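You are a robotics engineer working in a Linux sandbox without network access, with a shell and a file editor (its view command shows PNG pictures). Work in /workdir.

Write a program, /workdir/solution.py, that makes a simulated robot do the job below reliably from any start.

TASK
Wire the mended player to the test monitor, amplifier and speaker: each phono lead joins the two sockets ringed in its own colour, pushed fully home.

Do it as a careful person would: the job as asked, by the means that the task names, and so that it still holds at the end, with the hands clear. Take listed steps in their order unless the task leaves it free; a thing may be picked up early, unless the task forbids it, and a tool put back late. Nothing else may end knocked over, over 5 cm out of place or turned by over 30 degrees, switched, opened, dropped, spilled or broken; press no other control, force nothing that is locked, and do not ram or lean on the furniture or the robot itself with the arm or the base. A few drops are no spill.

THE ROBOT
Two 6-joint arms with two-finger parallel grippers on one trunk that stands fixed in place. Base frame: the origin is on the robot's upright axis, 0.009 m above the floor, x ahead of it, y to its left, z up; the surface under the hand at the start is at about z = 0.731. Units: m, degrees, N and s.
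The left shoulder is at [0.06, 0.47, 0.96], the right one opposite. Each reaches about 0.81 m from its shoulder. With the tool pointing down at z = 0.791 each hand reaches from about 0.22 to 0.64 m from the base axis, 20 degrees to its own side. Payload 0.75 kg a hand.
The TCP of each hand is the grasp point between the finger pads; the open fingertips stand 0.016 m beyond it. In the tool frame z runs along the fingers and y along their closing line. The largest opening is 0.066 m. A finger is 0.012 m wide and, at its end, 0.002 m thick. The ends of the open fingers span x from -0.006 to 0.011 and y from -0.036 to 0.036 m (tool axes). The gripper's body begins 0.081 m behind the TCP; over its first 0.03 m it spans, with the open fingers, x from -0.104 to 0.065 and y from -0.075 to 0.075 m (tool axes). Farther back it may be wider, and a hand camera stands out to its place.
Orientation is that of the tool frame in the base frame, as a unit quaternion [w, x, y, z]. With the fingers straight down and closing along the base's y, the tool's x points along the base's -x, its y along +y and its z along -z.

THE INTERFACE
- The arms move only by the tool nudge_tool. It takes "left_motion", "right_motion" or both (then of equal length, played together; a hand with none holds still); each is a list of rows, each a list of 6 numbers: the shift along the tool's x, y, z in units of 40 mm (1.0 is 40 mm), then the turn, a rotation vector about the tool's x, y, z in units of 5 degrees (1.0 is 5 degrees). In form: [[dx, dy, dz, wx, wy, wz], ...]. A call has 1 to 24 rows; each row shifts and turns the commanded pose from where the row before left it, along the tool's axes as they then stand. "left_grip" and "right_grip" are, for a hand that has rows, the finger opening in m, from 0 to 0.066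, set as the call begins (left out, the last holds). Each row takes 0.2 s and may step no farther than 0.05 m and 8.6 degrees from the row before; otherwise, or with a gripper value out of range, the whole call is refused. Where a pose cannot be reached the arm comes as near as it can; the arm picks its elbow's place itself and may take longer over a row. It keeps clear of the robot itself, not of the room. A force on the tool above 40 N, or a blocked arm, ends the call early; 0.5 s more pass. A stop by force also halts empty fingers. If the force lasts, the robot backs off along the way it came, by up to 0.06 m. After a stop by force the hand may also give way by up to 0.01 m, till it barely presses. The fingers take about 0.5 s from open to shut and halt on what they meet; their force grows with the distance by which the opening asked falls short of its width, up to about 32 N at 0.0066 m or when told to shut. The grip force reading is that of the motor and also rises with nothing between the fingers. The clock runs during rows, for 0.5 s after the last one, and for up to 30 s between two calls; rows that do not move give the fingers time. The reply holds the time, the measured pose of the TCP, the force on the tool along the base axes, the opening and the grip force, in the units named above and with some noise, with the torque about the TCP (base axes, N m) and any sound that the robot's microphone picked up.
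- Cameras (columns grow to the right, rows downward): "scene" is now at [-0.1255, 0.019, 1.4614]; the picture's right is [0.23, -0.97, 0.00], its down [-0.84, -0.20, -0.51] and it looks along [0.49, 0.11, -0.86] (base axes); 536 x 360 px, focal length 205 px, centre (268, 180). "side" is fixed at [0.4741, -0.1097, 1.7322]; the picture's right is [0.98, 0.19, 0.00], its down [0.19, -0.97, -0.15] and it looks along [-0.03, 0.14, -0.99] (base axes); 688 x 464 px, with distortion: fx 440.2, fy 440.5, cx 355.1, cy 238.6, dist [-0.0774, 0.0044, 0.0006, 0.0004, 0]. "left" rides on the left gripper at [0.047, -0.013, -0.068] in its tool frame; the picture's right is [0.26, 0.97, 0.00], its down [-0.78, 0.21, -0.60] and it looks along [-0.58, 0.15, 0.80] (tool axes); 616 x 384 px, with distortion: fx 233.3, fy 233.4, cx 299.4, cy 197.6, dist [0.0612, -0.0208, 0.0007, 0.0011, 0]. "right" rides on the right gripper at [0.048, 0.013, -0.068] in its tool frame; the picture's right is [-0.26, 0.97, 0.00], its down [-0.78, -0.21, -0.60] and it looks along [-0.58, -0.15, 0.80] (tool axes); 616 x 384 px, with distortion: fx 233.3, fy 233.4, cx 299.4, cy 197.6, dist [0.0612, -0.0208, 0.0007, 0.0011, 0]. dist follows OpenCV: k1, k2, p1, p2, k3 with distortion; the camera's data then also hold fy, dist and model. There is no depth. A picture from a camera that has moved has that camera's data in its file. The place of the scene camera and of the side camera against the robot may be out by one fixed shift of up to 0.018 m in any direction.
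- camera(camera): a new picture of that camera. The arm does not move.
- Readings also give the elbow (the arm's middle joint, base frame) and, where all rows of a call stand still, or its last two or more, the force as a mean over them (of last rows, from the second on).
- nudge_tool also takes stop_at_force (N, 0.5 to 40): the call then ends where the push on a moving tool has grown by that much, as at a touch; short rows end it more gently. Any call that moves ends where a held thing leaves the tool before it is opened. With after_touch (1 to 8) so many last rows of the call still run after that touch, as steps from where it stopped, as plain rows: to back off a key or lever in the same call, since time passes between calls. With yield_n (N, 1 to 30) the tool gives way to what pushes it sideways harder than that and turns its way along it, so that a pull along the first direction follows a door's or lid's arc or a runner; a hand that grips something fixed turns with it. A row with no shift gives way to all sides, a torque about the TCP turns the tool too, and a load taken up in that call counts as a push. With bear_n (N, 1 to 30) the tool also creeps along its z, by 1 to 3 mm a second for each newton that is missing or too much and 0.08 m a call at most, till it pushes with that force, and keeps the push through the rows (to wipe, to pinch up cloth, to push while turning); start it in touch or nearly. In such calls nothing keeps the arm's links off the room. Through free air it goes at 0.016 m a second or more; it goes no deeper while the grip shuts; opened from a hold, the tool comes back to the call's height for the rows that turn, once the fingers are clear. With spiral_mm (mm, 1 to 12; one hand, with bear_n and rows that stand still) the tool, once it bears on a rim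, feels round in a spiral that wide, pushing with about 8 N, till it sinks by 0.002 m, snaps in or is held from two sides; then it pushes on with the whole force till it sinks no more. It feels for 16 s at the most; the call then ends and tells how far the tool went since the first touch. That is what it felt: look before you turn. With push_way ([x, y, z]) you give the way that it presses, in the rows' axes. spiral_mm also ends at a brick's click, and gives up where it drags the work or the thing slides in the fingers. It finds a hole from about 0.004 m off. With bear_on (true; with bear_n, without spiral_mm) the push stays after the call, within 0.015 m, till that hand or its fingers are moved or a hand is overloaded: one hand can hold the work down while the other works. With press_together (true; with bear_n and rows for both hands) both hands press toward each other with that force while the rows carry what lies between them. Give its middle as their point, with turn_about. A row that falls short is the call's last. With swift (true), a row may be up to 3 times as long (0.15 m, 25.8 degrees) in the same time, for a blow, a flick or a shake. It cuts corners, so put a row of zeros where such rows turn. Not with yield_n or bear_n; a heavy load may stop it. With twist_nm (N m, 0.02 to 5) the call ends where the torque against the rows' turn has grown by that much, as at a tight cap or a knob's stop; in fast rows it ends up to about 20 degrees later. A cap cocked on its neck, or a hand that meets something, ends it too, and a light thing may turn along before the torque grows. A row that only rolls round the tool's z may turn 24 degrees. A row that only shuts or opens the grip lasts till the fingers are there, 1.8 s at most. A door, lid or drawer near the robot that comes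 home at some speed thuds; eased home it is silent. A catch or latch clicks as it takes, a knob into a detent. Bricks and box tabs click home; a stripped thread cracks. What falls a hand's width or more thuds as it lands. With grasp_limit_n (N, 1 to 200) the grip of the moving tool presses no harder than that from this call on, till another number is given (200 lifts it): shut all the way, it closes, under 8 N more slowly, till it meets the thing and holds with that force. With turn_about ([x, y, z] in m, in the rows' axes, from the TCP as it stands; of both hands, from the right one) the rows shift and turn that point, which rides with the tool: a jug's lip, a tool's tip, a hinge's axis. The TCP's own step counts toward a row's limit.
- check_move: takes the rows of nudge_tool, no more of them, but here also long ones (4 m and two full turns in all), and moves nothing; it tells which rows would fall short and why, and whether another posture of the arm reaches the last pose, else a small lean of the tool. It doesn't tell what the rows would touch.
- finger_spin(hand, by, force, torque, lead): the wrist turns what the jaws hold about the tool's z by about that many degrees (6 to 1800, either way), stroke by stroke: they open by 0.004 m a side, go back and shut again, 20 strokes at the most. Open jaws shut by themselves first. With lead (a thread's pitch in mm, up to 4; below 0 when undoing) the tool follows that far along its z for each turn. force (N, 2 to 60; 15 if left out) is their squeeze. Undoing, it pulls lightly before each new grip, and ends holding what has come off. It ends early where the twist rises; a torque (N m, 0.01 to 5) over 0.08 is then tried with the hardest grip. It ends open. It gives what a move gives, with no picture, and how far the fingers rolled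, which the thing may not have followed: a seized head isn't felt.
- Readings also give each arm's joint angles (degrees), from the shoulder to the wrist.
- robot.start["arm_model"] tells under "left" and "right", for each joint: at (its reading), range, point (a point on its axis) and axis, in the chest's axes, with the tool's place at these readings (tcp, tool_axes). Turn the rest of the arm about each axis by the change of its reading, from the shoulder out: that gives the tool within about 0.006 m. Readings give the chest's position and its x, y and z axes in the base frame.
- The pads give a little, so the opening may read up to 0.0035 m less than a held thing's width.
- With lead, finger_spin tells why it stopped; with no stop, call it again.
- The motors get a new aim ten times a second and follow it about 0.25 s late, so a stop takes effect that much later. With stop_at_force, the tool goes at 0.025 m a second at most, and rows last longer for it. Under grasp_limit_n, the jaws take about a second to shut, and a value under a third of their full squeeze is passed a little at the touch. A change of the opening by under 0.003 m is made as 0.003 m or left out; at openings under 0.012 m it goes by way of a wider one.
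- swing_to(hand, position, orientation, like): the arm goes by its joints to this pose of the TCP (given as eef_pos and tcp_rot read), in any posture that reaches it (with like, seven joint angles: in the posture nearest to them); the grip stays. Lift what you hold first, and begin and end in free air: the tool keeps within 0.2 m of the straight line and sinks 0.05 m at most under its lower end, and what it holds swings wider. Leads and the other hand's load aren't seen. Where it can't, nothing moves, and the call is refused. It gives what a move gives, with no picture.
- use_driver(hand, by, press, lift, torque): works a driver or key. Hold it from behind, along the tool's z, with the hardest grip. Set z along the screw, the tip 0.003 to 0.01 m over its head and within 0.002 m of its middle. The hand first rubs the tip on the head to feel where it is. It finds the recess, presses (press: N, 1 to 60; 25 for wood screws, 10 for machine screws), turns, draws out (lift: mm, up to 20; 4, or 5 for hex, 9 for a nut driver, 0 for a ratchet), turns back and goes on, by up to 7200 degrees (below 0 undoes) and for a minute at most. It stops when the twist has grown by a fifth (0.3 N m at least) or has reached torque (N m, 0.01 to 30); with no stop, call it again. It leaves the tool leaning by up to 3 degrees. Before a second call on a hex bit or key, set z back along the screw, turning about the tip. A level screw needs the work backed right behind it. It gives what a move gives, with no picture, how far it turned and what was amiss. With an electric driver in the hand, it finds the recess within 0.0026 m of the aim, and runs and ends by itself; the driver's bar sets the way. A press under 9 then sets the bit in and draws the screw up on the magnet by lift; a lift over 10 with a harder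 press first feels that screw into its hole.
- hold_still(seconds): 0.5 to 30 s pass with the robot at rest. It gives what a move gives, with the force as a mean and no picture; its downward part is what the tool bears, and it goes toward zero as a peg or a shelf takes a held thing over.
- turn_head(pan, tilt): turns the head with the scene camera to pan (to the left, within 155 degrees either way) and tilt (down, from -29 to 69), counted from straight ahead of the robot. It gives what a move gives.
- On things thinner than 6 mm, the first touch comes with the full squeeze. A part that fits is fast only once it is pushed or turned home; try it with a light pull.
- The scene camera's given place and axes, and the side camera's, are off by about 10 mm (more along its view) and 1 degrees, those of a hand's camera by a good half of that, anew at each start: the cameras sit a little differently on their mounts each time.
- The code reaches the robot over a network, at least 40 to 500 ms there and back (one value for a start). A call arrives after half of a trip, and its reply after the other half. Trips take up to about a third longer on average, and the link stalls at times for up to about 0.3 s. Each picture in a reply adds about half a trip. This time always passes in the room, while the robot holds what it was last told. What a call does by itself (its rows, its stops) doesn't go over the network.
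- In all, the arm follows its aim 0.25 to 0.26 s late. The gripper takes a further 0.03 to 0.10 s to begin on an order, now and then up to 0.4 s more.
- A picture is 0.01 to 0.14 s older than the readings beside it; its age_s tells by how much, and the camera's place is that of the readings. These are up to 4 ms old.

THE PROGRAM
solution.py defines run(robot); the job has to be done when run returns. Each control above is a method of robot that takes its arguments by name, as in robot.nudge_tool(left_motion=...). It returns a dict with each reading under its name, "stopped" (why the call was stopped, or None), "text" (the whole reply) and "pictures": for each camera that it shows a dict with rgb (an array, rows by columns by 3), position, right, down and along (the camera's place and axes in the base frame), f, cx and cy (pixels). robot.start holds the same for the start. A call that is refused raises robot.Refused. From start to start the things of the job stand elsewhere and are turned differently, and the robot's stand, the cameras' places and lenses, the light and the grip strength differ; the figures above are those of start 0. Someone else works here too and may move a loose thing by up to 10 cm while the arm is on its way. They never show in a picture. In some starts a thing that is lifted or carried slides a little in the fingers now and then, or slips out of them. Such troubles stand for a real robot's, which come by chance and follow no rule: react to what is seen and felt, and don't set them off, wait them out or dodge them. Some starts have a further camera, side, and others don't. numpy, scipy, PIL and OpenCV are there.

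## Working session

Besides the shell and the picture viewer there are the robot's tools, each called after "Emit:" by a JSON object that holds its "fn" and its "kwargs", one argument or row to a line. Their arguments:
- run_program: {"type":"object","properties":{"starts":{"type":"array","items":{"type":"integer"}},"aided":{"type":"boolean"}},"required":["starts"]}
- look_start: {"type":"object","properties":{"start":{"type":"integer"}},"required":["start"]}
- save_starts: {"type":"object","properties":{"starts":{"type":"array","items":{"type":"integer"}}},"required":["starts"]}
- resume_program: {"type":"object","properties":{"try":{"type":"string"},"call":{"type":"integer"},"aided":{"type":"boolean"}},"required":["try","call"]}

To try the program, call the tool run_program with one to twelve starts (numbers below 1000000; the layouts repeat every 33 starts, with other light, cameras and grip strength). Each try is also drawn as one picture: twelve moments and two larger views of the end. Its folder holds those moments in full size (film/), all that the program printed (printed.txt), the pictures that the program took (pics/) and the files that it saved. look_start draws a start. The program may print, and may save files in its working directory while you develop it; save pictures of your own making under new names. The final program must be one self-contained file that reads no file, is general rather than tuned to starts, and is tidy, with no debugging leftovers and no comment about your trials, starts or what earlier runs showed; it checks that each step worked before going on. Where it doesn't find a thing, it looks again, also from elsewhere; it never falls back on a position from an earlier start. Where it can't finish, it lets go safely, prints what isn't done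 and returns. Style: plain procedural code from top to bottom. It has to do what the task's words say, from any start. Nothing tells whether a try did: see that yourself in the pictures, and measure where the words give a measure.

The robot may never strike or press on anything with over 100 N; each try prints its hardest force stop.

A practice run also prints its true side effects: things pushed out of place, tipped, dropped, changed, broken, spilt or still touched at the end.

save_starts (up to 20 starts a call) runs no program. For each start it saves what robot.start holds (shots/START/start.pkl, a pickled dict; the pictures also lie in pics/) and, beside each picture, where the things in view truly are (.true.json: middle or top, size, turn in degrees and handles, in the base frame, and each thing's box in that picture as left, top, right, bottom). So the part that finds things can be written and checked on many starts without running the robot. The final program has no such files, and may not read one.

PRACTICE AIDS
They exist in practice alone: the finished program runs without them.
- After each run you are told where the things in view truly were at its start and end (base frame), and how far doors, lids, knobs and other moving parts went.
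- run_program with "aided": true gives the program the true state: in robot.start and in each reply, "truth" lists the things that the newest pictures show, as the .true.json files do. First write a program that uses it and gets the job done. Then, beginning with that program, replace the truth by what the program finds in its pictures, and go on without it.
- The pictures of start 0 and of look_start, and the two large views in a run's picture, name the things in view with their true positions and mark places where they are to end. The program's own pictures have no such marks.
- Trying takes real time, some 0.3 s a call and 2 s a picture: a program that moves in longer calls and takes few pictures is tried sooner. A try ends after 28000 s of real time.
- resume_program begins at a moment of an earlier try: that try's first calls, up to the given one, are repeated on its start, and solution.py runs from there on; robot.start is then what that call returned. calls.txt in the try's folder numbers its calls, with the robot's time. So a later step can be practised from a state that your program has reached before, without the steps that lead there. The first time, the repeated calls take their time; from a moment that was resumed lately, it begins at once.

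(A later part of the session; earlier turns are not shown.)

```bash
cd /workdir && wc -l dev/p*.py dev/debug.py && cat dev/p1_base.py dev/debug.py
```

```text
  178 dev/p1_base.py
  246 dev/p2_vision.py
  191 dev/p3_plugs.py
  150 dev/p4_moves.py
  132 dev/p5_plan.py
  268 dev/p6_handling.py
  141 dev/p7_task.py
   16 dev/pushes.py
   45 dev/debug.py
 1367 total
"""Plug four phono leads into the sockets ringed in their own colours."""
import collections
import itertools

import cv2
import numpy as np
from scipy.optimize import least_squares
from scipy.spatial.transform import Rotation

HANDS = ("left", "right")
SIDE = {"left": 1, "right": -1}
UP = np.array([0.0, 0.0, 1.0])

# The arms. Joint angles are in radians and counted the same way on both sides.
SHOULDER = {hand: np.array([0.06, 0.47 * SIDE[hand], 0.96]) for hand in HANDS}
UPPER_ARM, FOREARM, WRIST_TO_TCP = 0.30585, 0.300, 0.19974
CRANK = np.arctan2(0.05955, 0.300)
JOINT_MIN = np.radians([-170, -100, 22, -168, -100, -168])
JOINT_MAX = np.radians([170, 67, 160, 168, 120, 168])
STICTION = np.radians([0.30, 0.68, 0.50, 0.10, 0.12, 0.10])
STIFFNESS = np.array([70, 265, 260, 60, 130, 10])

# What is known about each arm: command, last reading and calibration.
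ARM = {hand: {} for hand in HANDS}


# ---------------------------------------------------------------- geometry

def about(axis, angle):
    """Rotation matrix (or a stack of them) about the x, y or z axis."""
    i, j = {"x": (1, 2), "y": (2, 0), "z": (0, 1)}[axis]
    matrix = np.zeros(np.shape(angle) + (3, 3)) + np.eye(3)
    matrix[..., i, i] = matrix[..., j, j] = np.cos(angle)
    matrix[..., j, i] = np.sin(angle)
    matrix[..., i, j] = -np.sin(angle)
    return matrix


def from_rotvec(vector):
    return Rotation.from_rotvec(vector).as_matrix()


def to_rotvec(matrix):
    return Rotation.from_matrix(matrix).as_rotvec()


def length(vector):
    return np.linalg.norm(vector, axis=-1)


def unit(vector):
    return vector / length(vector)[..., None]


def wrap(angle):
    return (angle + np.pi) % (2 * np.pi) - np.pi


def cheapest(options):
    """The one of these tuples that begins with the lowest cost."""
    return min(options, key=lambda option: option[0], default=None)


def direction(heading, rise=0.0):
    return np.array([np.cos(heading) * np.cos(rise), np.sin(heading) * np.cos(rise), np.sin(rise)])


def tool_axes(heading, lean, roll=0.0):
    """Fingers pointing down, leaned toward the heading and rolled about it (both in degrees)."""
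    return about("z", heading) @ about("x", np.radians(roll)) @ about("y", np.pi - np.radians(lean))


# -------------------------------------------------------------- kinematics

def chain(hand, joints):
    """Elbow, wrist, TCP and tool axes for one set of joint angles or a stack of them."""
    q = np.moveaxis(joints, -1, 0)
    waist = about("z", q[0])
    forearm = waist @ about("y", q[1] + q[2])
    axes = forearm @ about("z", q[3]) @ about("y", q[4]) @ about("z", q[5])
    elbow = SHOULDER[hand] + UPPER_ARM * (waist @ about("y", q[1] + CRANK))[..., 2]
    wrist = elbow + FOREARM * forearm[..., 2]
    return elbow, wrist, wrist + WRIST_TO_TCP * axes[..., 2], axes


def forward(hand, joints):
    return chain(hand, joints)[2:]


def jacobian(hand, joints):
    tcp, axes = forward(hand, joints + 1e-5 * np.eye(7, 6))
    return np.c_[tcp[:6] - tcp[6], to_rotvec(axes[:6] @ axes[6].T)].T / 1e-5


def joint_step(hand, joints, shift, turn):
    """The small joint motion for this shift of the TCP; the turn gives way at a straight wrist."""
    weights = np.array([1, 1, 1, 0.05, 0.05, 0.05])
    weighted = jacobian(hand, joints) * weights[:, None]
    damping = np.diag([1e-6, 1e-6, 1e-6, 4e-5, 1e-6, 1e-6])
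    return np.linalg.solve(weighted.T @ weighted + damping, weighted.T @ (np.r_[shift, turn] * weights))


def postures(hand, tcp, axes):
    """The sets of joint angles within the limits that reach this pose."""
    wrist = tcp - WRIST_TO_TCP * axes[:, 2] - SHOULDER[hand]
    span = length(wrist)
    if not 0.1 < span < UPPER_ARM + FOREARM:
        return []
    at_shoulder = np.arccos((UPPER_ARM ** 2 + span ** 2 - FOREARM ** 2) / (2 * UPPER_ARM * span))
    at_elbow = np.arccos((UPPER_ARM ** 2 + FOREARM ** 2 - span ** 2) / (2 * UPPER_ARM * FOREARM))
    waist = np.arctan2(wrist[1], wrist[0])
    shoulder = np.arccos(wrist[2] / span) - at_shoulder - CRANK
    elbow = np.pi - at_elbow + CRANK
    rest = (about("z", waist) @ about("y", shoulder + elbow)).T @ axes
    roll, twist = np.arctan2(rest[1, 2], rest[0, 2]), np.arctan2(rest[2, 1], -rest[2, 0])
    bend = np.arccos(np.clip(rest[2, 2], -1, 1))
    both = wrap(np.array([[waist, shoulder, elbow, roll, bend, twist],
                          [waist, shoulder, elbow, roll + np.pi, -bend, twist + np.pi]]))
    return [q for q in both if np.all((q > JOINT_MIN) & (q < JOINT_MAX))]


def corrected(hand, errors, joints, tcp, axes):
    """The true pose behind a reading, given six joint offsets, the base's shift and the gripper's turn."""
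    read_tcp, read_axes = forward(hand, joints)
    true_tcp, true_axes = forward(hand, joints + errors[:6])
    axes = true_axes @ np.swapaxes(read_axes, -1, -2) @ axes @ from_rotvec(errors[9:12])
    return tcp + true_tcp - read_tcp + errors[6:9], axes


def tool_pose(hand):
    arm = ARM[hand]
    return corrected(hand, arm["errors"], arm["joints"], arm["tcp"], arm["axes"])


def true_joints(hand):
    return ARM[hand]["joints"] + ARM[hand]["errors"][:6]


# ------------------------------------------------------------------ motion

def take_reading(hand, reply):
    ARM[hand].update(
        tcp=np.array(reply[hand + "_eef_pos"]),
        axes=Rotation.from_quat(np.roll(reply[hand + "_tcp_rot"], -1)).as_matrix(),
        joints=np.radians(np.delete(reply[hand + "_joint angles"], 2)) * np.where([1, 0, 0, 1, 0, 1], -SIDE[hand], 1),
        force=np.array(reply[hand + "_force"]),
        opening=reply[hand + "_gripper_width"])


def restart_command(hand):
    """Take the command to be where the arm stands, as at the start and after a call cut short."""
    arm = ARM[hand]
    arm.update(command=(arm["tcp"], arm["axes"]), aim=arm["joints"], preload=np.zeros(6))


def drive(robot, hand, aims, grip=None, pause=0, lead=8):
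    """Run the motors through these angles, leading each joint by its stiction. False if cut short."""
    arm = ARM[hand]
    rows = []
    for aim in aims:
        arm["preload"] = np.clip(arm["preload"] + lead * (aim - arm["aim"]), -STICTION, STICTION)
        (old_tcp, old_axes), (tcp, axes) = arm["command"], forward(hand, aim + arm["preload"])
        turn = to_rotvec(old_axes.T @ axes)
        parts = 1 + int(max(length(tcp - old_tcp) / 0.045, length(turn) / 0.145))
        for part in range(parts):
            shift = (tcp - old_tcp) @ old_axes @ from_rotvec(turn * part / parts)
            rows.append((np.r_[shift / 0.04, np.degrees(turn) / 5] / parts).tolist())
        arm.update(command=(tcp, axes), aim=aim)
    rows += [[0.0] * 6] * pause
    fingers = {} if grip is None else {hand + "_grip": grip}
    for first in range(0, len(rows), 24):
        reply = robot.nudge_tool(**{hand + "_motion": rows[first:first + 24]}, **fingers)
        take_reading(hand, reply)
        arm["snaps"] += "snap" in reply["text"]
        if reply["stopped"] or "out of reach" in reply["text"]:
            restart_command(hand)
            return False
    return True


# ---- dev-only logging
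import time as _tm, pickle as _pk, traceback as _tb
np.set_printoptions(precision=1, suppress=True, linewidth=200)
LOG = []; TRUTH = {}; NCALL = [0]
def DEBUG(*a): print('[%d]' % NCALL[0], *[round(float(x), 3) if isinstance(x, (float, np.floating)) else x for x in a])
def KEEP(kind, **k):
    import copy
    LOG.append(dict(kind=kind, call=NCALL[0], arm=copy.deepcopy(ARM), bench=copy.deepcopy({a: b for a, b in BENCH.items() if a not in ('clutter',)}), truth=TRUTH.get('all'), **k))
_V = [0]
def VARIANT():
    _V[0] += 1; return 4.5 if _V[0] == 7 else 27
def SEAT(socket):
    T = TRUTH.get('all') or []
    d = [t for t in T if DEVICE_NAMES[SOCKET_DEVICE[socket]] in t['name']]
    if not d: return ''
    F = plug_frame(direction(np.radians(d[0]['yaw'] + 90)))
    P = [((np.array(t['centre']) - d[0]['centre']) @ F.T - [-[.1014, .105, .105, .1045][SOCKET_DEVICE[socket]], SOCKET_OFFSET[socket], 0.036 - d[0]['size'][2] / 2], t['tilt']) for t in T if t['name'] == SOCKET_COLOUR[socket] + ' phono plug']
    if not P: return ''
    p = min(P, key=lambda p: length(p[0]))
    return 'TRUE %s tilt %d' % (p[0] * 1000, p[1])
class _R:
    def __init__(s, r): s._r = r; s.start = r.start; s.Refused = r.Refused
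    def __getattr__(s, n):
        f = getattr(s._r, n)
        def g(**k):
            r = f(**k); NCALL[0] += 1
            if n == 'camera':
                TRUTH['all'] = r.get('truth'); TRUTH['raw'] = r['pictures'][k['camera']]['rgb']
            else:
                extra = [l for l in r['text'].split('\n') if l and not l.startswith(('left_', 'right_', 'chest', 'head', 't:', 'left joints allow', 'right joints allow', 'stops so far'))]
                if r.get('stopped') or extra: DEBUG('  !!', r.get('stopped'), extra)
            return r
        return g
_tp = take_picture
def take_picture(robot, hand):
    v = _tp(robot, hand); v['id'] = NCALL[0]
    KEEP('view', view={k: x for k, x in v.items() if k != 'rgb'}, scale=float(v['rgb'].mean() / TRUTH['raw'].mean()))
    return v
_run = run
def run(robot):
    try: _run(_R(robot))
    except Exception: print(_tb.format_exc())
    DEBUG('cpu', _tm.process_time()); KEEP('end'); _pk.dump(LOG, open('log.pkl', 'wb')); print(' ' * 3000)
```

```bash
cd /workdir && cat dev/p2_vision.py dev/p3_plugs.py
```

```text
# ---------------------------------------------------------------- pictures

# The bench from left to right: each device's place along the row, its width and its height.
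DEVICE_NAMES = ("monitor", "player", "amplifier", "speaker")
DEVICE_PLACE = np.array([0.235, 0.0, -0.255, -0.450])
DEVICE_WIDTH = np.array([0.170, 0.260, 0.220, 0.130])
DEVICE_HEIGHT = np.array([0.193, 0.069, 0.087, 0.203])
COLOURS = ("yellow", "white", "red", "blue")
# The sockets: colour, device and distance to the left of the middle of its front.
SOCKET_COLOUR = ("yellow", "yellow", "white", "red", "white", "red", "blue", "blue")
SOCKET_DEVICE = np.array([0, 1, 1, 1, 2, 2, 2, 3])
SOCKET_OFFSET = np.array([-0.035, 0.075, -0.015, -0.075, 0.070, 0.010, -0.070, 0.010])
SOCKET_HEIGHT, RING_RADIUS = 0.037, 0.0115
BENCH = {}


def take_picture(robot, hand):
    """A hand camera's picture, scaled to the brightness of the mat, with the arm's readings."""
    arm = ARM[hand]
    picture = robot.camera(camera=hand)["pictures"][hand]
    rgb = picture["rgb"].astype(np.float32)
    red, green, blue = cv2.split(rgb)
    mat = (green > 1.15 * red) & (green > 0.95 * blue) & (green > 45)
    axes = picture_axes(picture) @ arm["given_mount"][1].T
    return dict(hand=hand, joints=arm["joints"], opening=arm["opening"], axes=axes,
                tcp=picture["position"] - axes @ arm["given_mount"][0],
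                rgb=rgb / np.median(green[mat] if mat.mean() > 0.02 else green),
                lens=np.array([[picture["f"], 0, picture["cx"]],
                               [0, picture.get("fy", picture["f"]), picture["cy"]], [0, 0, 1.0]]),
                distortion=np.array(picture.get("dist", np.zeros(5)), float))


def picture_axes(picture):
    return from_rotvec(to_rotvec(np.c_[picture["right"], picture["down"], picture["along"]]))


def camera_pose(view):
    arm = ARM[view["hand"]]
    tcp, axes = corrected(view["hand"], arm["errors"], view["joints"], view["tcp"], view["axes"])
    return tcp + axes @ arm["mount"][0], axes @ arm["mount"][1]


def pixels(view, camera, points):
    """Where points appear to a camera whose position and axes are given in the same frame."""
    x, y, z = np.moveaxis((points - camera[0]) @ camera[1], -1, 0)
    x, y = x / np.maximum(z, 1e-3), y / np.maximum(z, 1e-3)
    k1, k2, p1, p2, k3 = view["distortion"]
    r2 = np.minimum(x * x + y * y, 3)
    gain = 1 + r2 * (k1 + r2 * (k2 + r2 * k3)) + np.clip(2 * p1 * y + 2 * p2 * x, -0.1, 0.1)
    return np.stack([x * gain + p2 * r2, y * gain + p1 * r2], -1) @ view["lens"][:2, :2] + view["lens"][:2, 2]


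def rays(view, points):
    """Lines of sight through these pixels, in the camera's axes."""
    flat = cv2.undistortPointsIter(points[:, None], view["lens"], view["distortion"], None, None, (3, 20, 1e-6))
    return np.c_[flat[:, 0], np.ones(len(points))]


def sample(image, points):
    return cv2.remap(image, points.astype(np.float32), None, cv2.INTER_LINEAR, borderMode=cv2.BORDER_REPLICATE)


def strength(rgb, colour):
    """How strongly each pixel shows this colour: about 1 on a well-lit plug or ring, 0 on the mat."""
    red, green, blue = cv2.split(cv2.GaussianBlur(rgb, (0, 0), 0.7))
    if colour == "yellow":
        return np.minimum(red, 1.15 * green) - 1.5 * blue
    if colour == "red":
        return red - 1.6 * np.maximum(green, blue)
    if colour == "blue":
        return 1.5 * (blue - 0.5 * red - 0.7 * green)
    grey = np.minimum(np.minimum(red, green), 1.25 * blue)
    return 0.6 * (grey - 2 * np.maximum(green - red, 0) - 0.7 * np.maximum(red - 1.35 * blue, 0)) - 0.15


def find_edges(image, points, normals, reach):
    """The steepest fall (or change of colour) along each normal: its place and its steepness."""
    steps = np.arange(-reach, reach + 0.01, 0.25)
    fall = -np.diff(sample(image, points[:, None] + normals[:, None] * steps[:, None]), axis=1)
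    if fall.ndim == 3:
        fall = length(fall)
    near_peak = abs(np.arange(fall.shape[1]) - fall.argmax(1)[:, None]) < 10
    weights = np.maximum(fall - 0.4 * fall.max(1)[:, None], 1e-9) * near_peak
    return points + normals * (weights @ (steps[1:] - 0.125) / weights.sum(1))[:, None], 4 * fall.max(1)


# ------------------------------------------- the cameras against the fingers

def finger_outline(opening):
    """Points on the fingertips' outline in the tool frame, and the outline's direction there."""
    edges = (([-0.001, 0, 0.016], [0.369, -0.103, 1], np.linspace(-0.035, -0.002, 14)),
             ([-0.001, 0, 0.016], [1, 0, 0], np.linspace(0.0015, 0.008, 8)),
             ([0.0086, 0.0018, 0.016], [0.21, 0.427, -1], np.linspace(0.002, 0.022, 12)))
    points = np.vstack([corner + np.outer(run, way) for corner, way, run in edges]) + [0, opening / 2, 0]
    ways = np.vstack([np.tile(way, (len(run), 1)) for _, way, run in edges])
    return np.vstack([points, points * [1, -1, 1]]), np.vstack([ways, ways * [-1, 1, -1]])


def fit_mount(hand, views):
    """Find where the camera really sits on the hand from the outline of the black fingers."""
    view, (position, axes) = views[0], ARM[hand]["given_mount"]
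    image = cv2.GaussianBlur(np.mean([np.minimum(v["rgb"][..., 1], 1) for v in views], 0), (0, 0), 0.8)
    points, ways = finger_outline(view["opening"])

    def mount(change):
        return position + change[:3], from_rotvec(change[3:]) @ axes

    normals = unit(pixels(view, (position, axes), points + 1e-4 * ways) - pixels(view, (position, axes), points))
    normals = normals[:, ::-1] * [1, -1]
    shifts = np.array(list(itertools.product(np.arange(-0.015, 0.0151, 0.0015), repeat=3)))
    outlines = pixels(view, (position, axes), points - shifts[:, None])
    contrast = (sample(image, outlines + 4 * normals) - sample(image, outlines - 4 * normals)).mean(1)
    change = np.r_[shifts[np.argmax(contrast - 100 * length(shifts) ** 2)], 0, 0, 0]
    for reach in (6, 4, 3, 3):
        found, _ = find_edges(-image, pixels(view, mount(change), points), normals, reach)
        change = least_squares(
            lambda x: np.r_[((pixels(view, mount(x), points) - found) * normals).sum(1), x[3:] / 0.01],
            change, loss="cauchy", f_scale=reach / 6, x_scale="jac").x
    ARM[hand]["mount"] = mount(change)


# ------------------------------------------------------------- the sockets

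def ellipse_points(ellipse):
    """Points round an OpenCV ellipse, their normals and the matrix that maps it to the unit circle."""
    turn = np.linspace(0, 2 * np.pi, 48, endpoint=False)
    circle = np.c_[np.cos(turn), np.sin(turn)]
    shape = about("z", np.radians(ellipse[2]))[:2, :2] * np.array(ellipse[1]) / 2
    return ellipse[0] + circle @ shape.T, unit(circle @ np.linalg.inv(shape)), np.linalg.inv(shape)


def ring_outline(image, contour):
    """The exact outline of a blob if it is an ellipse with a dark middle."""
    if len(contour) < 20 or cv2.contourArea(contour, True) > -30:
        return None
    ellipse = cv2.fitEllipse(contour)
    short, long = sorted(ellipse[1])
    if not (short > 6 and long < 150 and abs(4 * cv2.contourArea(contour) / (np.pi * short * long) - 1) < 0.05):
        return None
    found, _ = find_edges(image, *ellipse_points(ellipse)[:2], 3)
    ellipse = cv2.fitEllipse(found.astype(np.float32))
    points, _, to_circle = ellipse_points(ellipse)
    spokes = found - ellipse[0]
    scatter = np.std(length(spokes) * (1 - 1 / length(spokes @ to_circle.T)))
    middle, band = sample(image, ellipse[0] + np.multiply.outer([0, 0.6], spokes))
    return points[::4] if scatter < 0.13 + 0.003 * long and middle[0] < 0.9 * np.percentile(band, 30) else None


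def find_rings(view):
    """The coloured socket rings in a picture, as lines of sight to their outlines."""
    rings = []
    for colour in COLOURS:
        image, middles = strength(view["rgb"], colour), []
        for level in (0.9, 0.65, 0.45, 0.3, 0.2, 0.12):
            for contour in cv2.findContours(np.uint8(image > level), cv2.RETR_LIST, cv2.CHAIN_APPROX_NONE)[0]:
                outline = ring_outline(image, contour)
                if outline is not None and all(length(outline.mean(0) - middle) > 5 for middle in middles):
                    middles.append(outline.mean(0))
                    rings.append(dict(colour=colour, view=view, rays=rays(view, outline)))
    return rings


def ring_position(ring):
    """A ring's rough place, from its direction and apparent size."""
    position, axes = camera_pose(ring["view"])
    sights = unit(ring["rays"])
    spread = np.sqrt(2 * np.linalg.eigvalsh(np.cov(sights.T, bias=True))[-1])
    return position + axes @ unit(sights.mean(0)) * RING_RADIUS / spread


def ring_misfit(position, axes, sights, centre, yaw):
    """How far lines of sight pass from the outline of upright rings, in milliradians."""
    normal = np.stack([np.cos(yaw), np.sin(yaw), 0 * yaw], -1)[..., None, :]
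    sights = sights @ np.swapaxes(axes, -1, -2)
    toward = (centre - position)[..., None, :]
    facing = np.maximum((sights * normal).sum(-1, keepdims=True), 0.02)
    depth = (toward * normal).sum(-1, keepdims=True) / facing
    spokes = depth * sights - toward
    slope = (unit(spokes) - normal * (unit(spokes) * sights).sum(-1, keepdims=True) / facing) @ axes[..., :2]
    return 1000 * (length(spokes) - RING_RADIUS) / length(slope * depth)


def socket_places(devices, height):
    x, y, yaw = devices[SOCKET_DEVICE].T
    return np.c_[x - SOCKET_OFFSET * np.sin(yaw), y + SOCKET_OFFSET * np.cos(yaw), np.full(len(x), height)]


def socket_pose(socket):
    return socket_places(BENCH["devices"], BENCH["height"])[socket], BENCH["devices"][SOCKET_DEVICE[socket], 2]


def match_rings(rings, places, tolerance):
    """Pairs of a ring and the socket of its colour that lies within the tolerance."""
    pairs = []
    for ring in rings:
        distances = length(places - ring_position(ring)) + (np.array(SOCKET_COLOUR) != ring["colour"])
        if distances.min() < tolerance:
            pairs.append((ring, distances.argmin()))
    return pairs


def guess_bench(rings):
    """Place a straight row of devices where it explains the most rings."""
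    row = np.c_[np.zeros(4), DEVICE_PLACE, np.zeros(4)]
    guesses = [(row + (ring_position(ring) - place) * [1, 1, 0], ring_position(ring)[2])
               for ring in rings for place, colour in zip(socket_places(row, 0), SOCKET_COLOUR)
               if colour == ring["colour"]]
    BENCH["devices"], BENCH["height"] = max(guesses, key=lambda guess: sum(
        len(match_rings(rings, socket_places(*guess), tolerance)) for tolerance in (0.04, 0.07)))


def calibrate(rings, tolerance):
    """Fit the devices' places and both arms' joint offsets to all the rings seen. Gives the matches."""
    pairs = match_rings(rings, socket_places(BENCH["devices"], BENCH["height"]), tolerance)
    seen = {hand: [np.array(column) for column in zip(*[
        (ring["view"]["joints"], ring["view"]["tcp"], ring["view"]["axes"], ring["rays"], socket)
        for ring, socket in pairs if ring["view"]["hand"] == hand])] for hand in HANDS}
    arm_spread = np.r_[np.radians([1, 1, 1, 2.5, 2.5, 2.5]), 0.002, 0.002, 0.002, 0.01, 0.01, 0.01]
    row_spread = np.array([[0.02, 0.02, 0.15], [1, 1, 1], [0.002, 0.002, 0.005], [0.02, 0.02, 0.15]])

    def misfit(x, exact):
        devices, arms = x[:12].reshape(4, 3), x[13:].reshape(2, -1)
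        in_row = (devices - devices[1]) @ about("z", devices[1, 2]) - np.outer(DEVICE_PLACE, [0, 1, 0])
        parts = [arms / arm_spread, in_row / row_spread]
        for hand, arm in zip(HANDS, arms):
            if seen[hand]:
                joints, tcp, axes, sights, sockets = seen[hand]
                tcp, axes = corrected(hand, arm, joints, tcp, axes)
                position, axes = tcp + axes @ ARM[hand]["mount"][0], axes @ ARM[hand]["mount"][1]
                centres = socket_places(devices, x[12])[sockets]
                if exact:
                    parts.append(ring_misfit(position, axes, sights, centres, devices[SOCKET_DEVICE[sockets], 2]) / 4)
                else:
                    parts.append(200 * (unit((centres - position)[:, None] @ axes)[:, 0] - unit(sights.mean(1))))
        return np.concatenate([part.ravel() for part in parts])

    x = np.concatenate([BENCH["devices"].ravel(), [BENCH["height"]]] + [ARM[hand]["errors"] for hand in HANDS])
    for exact in (False, True):
        x = least_squares(misfit, x, args=(exact,), loss="soft_l1", f_scale=2, x_scale="jac", max_nfev=30).x
    BENCH.update(devices=x[:12].reshape(4, 3), height=x[12], table=x[12] - SOCKET_HEIGHT)
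    for hand, arm in zip(HANDS, x[13:].reshape(2, -1)):
        ARM[hand]["errors"] = arm
    DEBUG("calibrate", len(rings), len(pairs), np.sqrt(np.mean(misfit(x, True)[36:] ** 2)))
    return pairs


# --------------------------------------------------------------- the plugs

# A plug is given by the centre of its coloured barrel and the axis along which its pin points.
BARREL_RADIUS, BARREL_HALF, NECK_RADIUS, PIN_TIP = 0.0062, 0.012, 0.0043, 0.030
CHAMFER = 0.0006
# How far the middle of the barrel stands from the ring when the plug is home.
SEATED = 0.019
# Finger openings: for looking, for going round a plug, and the least and most that a held plug reads.
WIDE, AJAR, EMPTY, OVERFULL = 0.066, 0.028, 0.0085, 0.0135
FINGERTIP = np.array([0.004, 0, 0.016])


def finger_points(opening):
    """Corners of the two fingers in the tool frame."""
    corners = np.array([[-0.001, 0, 0.016], [0.009, 0, 0.016], [-0.001, 0.002, 0.016], [0.009, 0.002, 0.016],
                        [-0.013, 0.004, -0.015], [-0.002, 0.003, -0.015], [0.016, 0.016, -0.015],
                        [-0.025, 0.006, -0.05], [-0.025, 0.025, -0.05], [-0.013, 0.006, -0.05], [0.028, 0.03, -0.05]])
    return (corners + [0, opening / 2, 0]) * np.array([[[1, 1, 1]], [[1, -1, 1]]])


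def visible(view):
    """1 where the hand's own fingers hide nothing. The far one can't hide a plug that they hold."""
    if "visible" not in view:
        mount = ARM[view["hand"]]["mount"]
        mask = np.zeros(view["rgb"].shape[:2], np.uint8)
        mask[3:-3, 3:-3] = 1
        for finger, side in zip(pixels(view, mount, finger_points(view["opening"])), (1, -1)):
            if view["opening"] > 0.016 or side * mount[0][1] > 0.004:
                cv2.fillConvexPoly(mask, cv2.convexHull(np.int32(finger.round())), 0)
        view["visible"] = mask
    return view["visible"]


def colour_image(view, colour):
    """The strength of a colour, whether in light or shade."""
    if colour not in view:
        view[colour] = strength(view["rgb"], colour) / (cv2.GaussianBlur(view["rgb"], (0, 0), 0.7).max(2) + 0.2)
    return view[colour]


def barrel_outline(eye, centre, axis):
    """Points round the barrel's colour as seen from the eye, and the outline's direction there."""
    ahead = (eye - centre) @ axis
    outward = eye - centre - ahead * axis
    frame = np.array([unit(outward), np.cross(axis, unit(outward)), axis])
    limb = np.arccos(min(BARREL_RADIUS / length(outward), 0.9))
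    points, ways = [], []
    for end in (1, -1):
        for run in np.linspace(-0.8, 0.8, 9):
            points.append([BARREL_RADIUS * np.cos(limb), end * BARREL_RADIUS * np.sin(limb), run * BARREL_HALF])
            ways.append([0, 0, -end])
        radius, inset = (NECK_RADIUS, 0) if end * ahead > BARREL_HALF else (BARREL_RADIUS, CHAMFER)
        for angle in limb * np.linspace(-0.7, 0.7, 7):
            points.append([radius * np.cos(angle), radius * np.sin(angle), end * (BARREL_HALF - inset)])
            ways.append([-end * np.sin(angle), end * np.cos(angle), 0])
    return centre + points @ frame, ways @ frame


def fit_plug(shots, plug, spread, reaches=(0.003, 0.002, 0.001)):
    """A plug fitted to its barrel's edges in (view, camera) pairs, with the share of the edges that fit.

    The spread tells how far it may shift ahead, to the left and up, how far it may swing to the left
    and up, and how much its halo may change: the pixels by which its colour bleeds outward."""
    frame = plug_frame(plug["axis"])

    def pose(x):
        return plug["centre"] + x[:3] @ frame, unit(np.r_[1, x[3:5]] @ frame)

    def misfit(x):
        return plug["halo"] + x[5] + np.concatenate([
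            ((pixels(view, camera, barrel_outline(camera[0], *pose(x))[0]) - found) * normals).sum(1)[usable]
            for (view, camera), (found, normals, usable) in zip(shots, edges)])

    x = np.zeros(6)
    for reach in reaches:
        edges, in_sight = [], 0
        for view, camera in shots:
            points, ways = barrel_outline(camera[0], *pose(x))
            outline = pixels(view, camera, points)
            normals = unit(pixels(view, camera, points + 1e-4 * ways) - outline)[:, ::-1] * [1, -1]
            clear = sample(visible(view), outline + np.multiply.outer([0, 2], normals)).min(0) > 0
            found, steepness = find_edges(colour_image(view, plug["colour"]).clip(-0.1, 0.3), outline, normals,
                                          max(round(reach * view["lens"][0, 0] / length(plug["centre"] - camera[0])), 3))
            edges.append((find_edges(view["rgb"], found, normals, 2)[0], normals, clear & (steepness > 0.05)))
            in_sight += max(clear.sum(), 20)
        x = least_squares(lambda x: np.r_[misfit(x), 0.5 * x / spread], x,
                          loss="soft_l1", f_scale=0.5, x_scale="jac", max_nfev=8).x
    return dict(plug, centre=pose(x)[0], axis=pose(x)[1], halo=plug["halo"] + x[5],
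                share=np.sum(abs(misfit(x)) < 0.9) / in_sight * (abs(plug["halo"] + x[5]) < 1.3))


def plug_frame(axis):
    """Rows: ahead, left and up for a plug with this axis."""
    left = unit(np.cross(UP, axis))
    return np.array([axis, left, np.cross(axis, left)])


def gap_to_devices(points):
    """Level distance from the devices, which count as reaching back without end."""
    gaps = []
    for (x, y, yaw), width in zip(BENCH["devices"], DEVICE_WIDTH):
        local = (points - [x, y, 0]) @ about("z", yaw)
        gaps.append(np.hypot(np.maximum(-local[..., 0], 0), np.maximum(abs(local[..., 1]) - width / 2 - 0.02, 0)))
    return np.min(gaps, 0)


def mat_grid(height):
    """Points 2 mm apart over the free part of the bench, at this height above it."""
    x, y = np.mgrid[0.1:0.66:0.002, -0.6:0.6:0.002]
    return np.stack([x, y, 0 * x + BENCH["table"] + height], -1)


def leads_image(view):
    """1 where a picture shows the colour of any lead."""
    return np.float32(np.max([colour_image(view, colour) for colour in COLOURS], 0) > 0.1) * visible(view)


def behind_seated(eye, colour, point):
    """Whether a plug of this colour that is in its socket lies on the line of sight to the point."""
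    seats = [socket_pose(socket) for socket in BENCH["filled"] if SOCKET_COLOUR[socket] == colour]
    return any(length(np.cross(place - SEATED * direction(yaw) - eye, unit(point - eye))) < 0.013 for place, yaw in seats)


def find_plugs(view, colours):
    """The plugs of these colours that lie on the bench in this picture."""
    camera, grid = camera_pose(view), mat_grid(BARREL_RADIUS)
    spots = pixels(view, camera, grid)
    in_sight = sample(visible(view), spots) * (gap_to_devices(grid) > 0.004) * (unit(grid - camera[0])[..., 2] < -0.4)
    brightness = np.minimum(view["rgb"].max(2), 1)
    frames = np.array([plug_frame(direction(heading)) for heading in np.radians(np.arange(0, 360, 6))])
    probes = np.array([[0.007, 0, 0], [-0.007, 0, 0], [0, 0.01, 0], [0, -0.01, 0], [-0.016, 0, 0.002], [-0.019, 0, 0.002]])
    sides = np.array(list(itertools.product(np.linspace(-0.012, 0.009, 8), (-0.015, -0.012, 0.012, 0.015), [-0.002])))
    plugs = []
    for colour in colours:
        image = colour_image(view, colour)
        thick = cv2.GaussianBlur(cv2.erode(sample(image, spots) * in_sight, np.ones((3, 3))).clip(0, 0.4), (0, 0), 2.5)
        for spot in grid[(thick > 0.05) & (thick == cv2.dilate(thick, np.ones((7, 7))))]:
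            probed = pixels(view, camera, spot + probes @ frames)
            scores = sample(image, probed[:, :4]).clip(0, 0.3) @ [1, 1, -1, -1] - sample(brightness, probed[:, 4:]).sum(1)
            plug = fit_plug([(view, camera)], dict(colour=colour, centre=spot, axis=frames[scores.argmax(), 0], halo=0),
                            [0.01, 0.01, 0.0002, 0.5, 0.005, 0.03])
            centre, frame = plug["centre"], plug_frame(plug["axis"])
            probed = pixels(view, camera, centre + probes @ frame)[None]
            dark = sample(brightness, probed)[0]
            red, green, _ = sample(view["rgb"], probed)[0, 2:4].T
            if (plug["share"] > 0.6 and dark[4:].sum() < 0.75 * dark[:2].sum() and any(green > 1.1 * red)
                    and sample(visible(view), probed[:, [0, 1, 4]]).all() and not behind_seated(camera[0], colour, centre)):
                beside = pixels(view, camera, centre + sides @ frame)[None]
                plugs.append(dict(plug, doubt=length(centre - camera[0]) - 0.3 * plug["share"],
                                  crowded=min(6 * sample(leads_image(view), beside).mean(), 1)))
    return plugs


def fit_socket(shots, socket, place):
    """Fit a ring to what shows of its outline past the fingers and a plug, in (view, plug) pairs.

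    Gives its place and the number of edge points that fit in the worst view."""
    yaw = socket_pose(socket)[1]
    frame = plug_frame(direction(yaw))
    turn = np.linspace(0, 2 * np.pi, 48, endpoint=False)
    circle = np.c_[0 * turn, np.cos(turn), np.sin(turn)] @ frame
    cameras, masks = [camera_pose(view) for view, _ in shots], []
    for (view, (centre, axis)), camera in zip(shots, cameras):
        body = np.vstack([centre + run * axis + radius * circle for run, radius in (
            (-0.04, 0.003), (-BARREL_HALF, BARREL_RADIUS), (BARREL_HALF, BARREL_RADIUS), (PIN_TIP, 0.002))])
        mask = np.ones(view["rgb"].shape[:2], np.uint8)
        for shape in (pixels(view, camera, body), *pixels(view, ARM[view["hand"]]["mount"], finger_points(view["opening"]))):
            cv2.fillConvexPoly(mask, cv2.convexHull(np.int32(shape.round())), 0)
        masks.append(cv2.erode(mask, np.ones((5, 5))))

    def outline(x, view, camera, more=0.0):
        return pixels(view, camera, place + x[:3] @ frame + (RING_RADIUS + x[3] + more) * circle)

    def misfits(x):
        return [((outline(x, view, camera) - found) * normals).sum(1)[usable]
                for (view, _), camera, (found, normals, usable) in zip(shots, cameras, edges)]

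    x = np.zeros(4)
    for reach in (6, 4, 3):
        edges = []
        for (view, _), camera, mask in zip(shots, cameras, masks):
            points = outline(x, view, camera)
            normals = unit(outline(x, view, camera, 0.001) - points)
            found, steepness = find_edges(colour_image(view, SOCKET_COLOUR[socket]).clip(-0.1, 0.4), points, normals, reach)
            edges.append((find_edges(strength(view["rgb"], SOCKET_COLOUR[socket]), found, normals, 2)[0], normals,
                          (sample(mask, np.array([points, found])).min(0) > 0) & (steepness > 0.04)))
        x = least_squares(lambda x: np.concatenate(misfits(x) + [x / [0.004, 0.004, 0.002, 0.0003]]),
                          x, loss="soft_l1", f_scale=0.4, x_scale="jac", max_nfev=10).x
    return place + x[:3] @ frame, min(np.sum(abs(misfit) < 0.7) for misfit in misfits(x))
```

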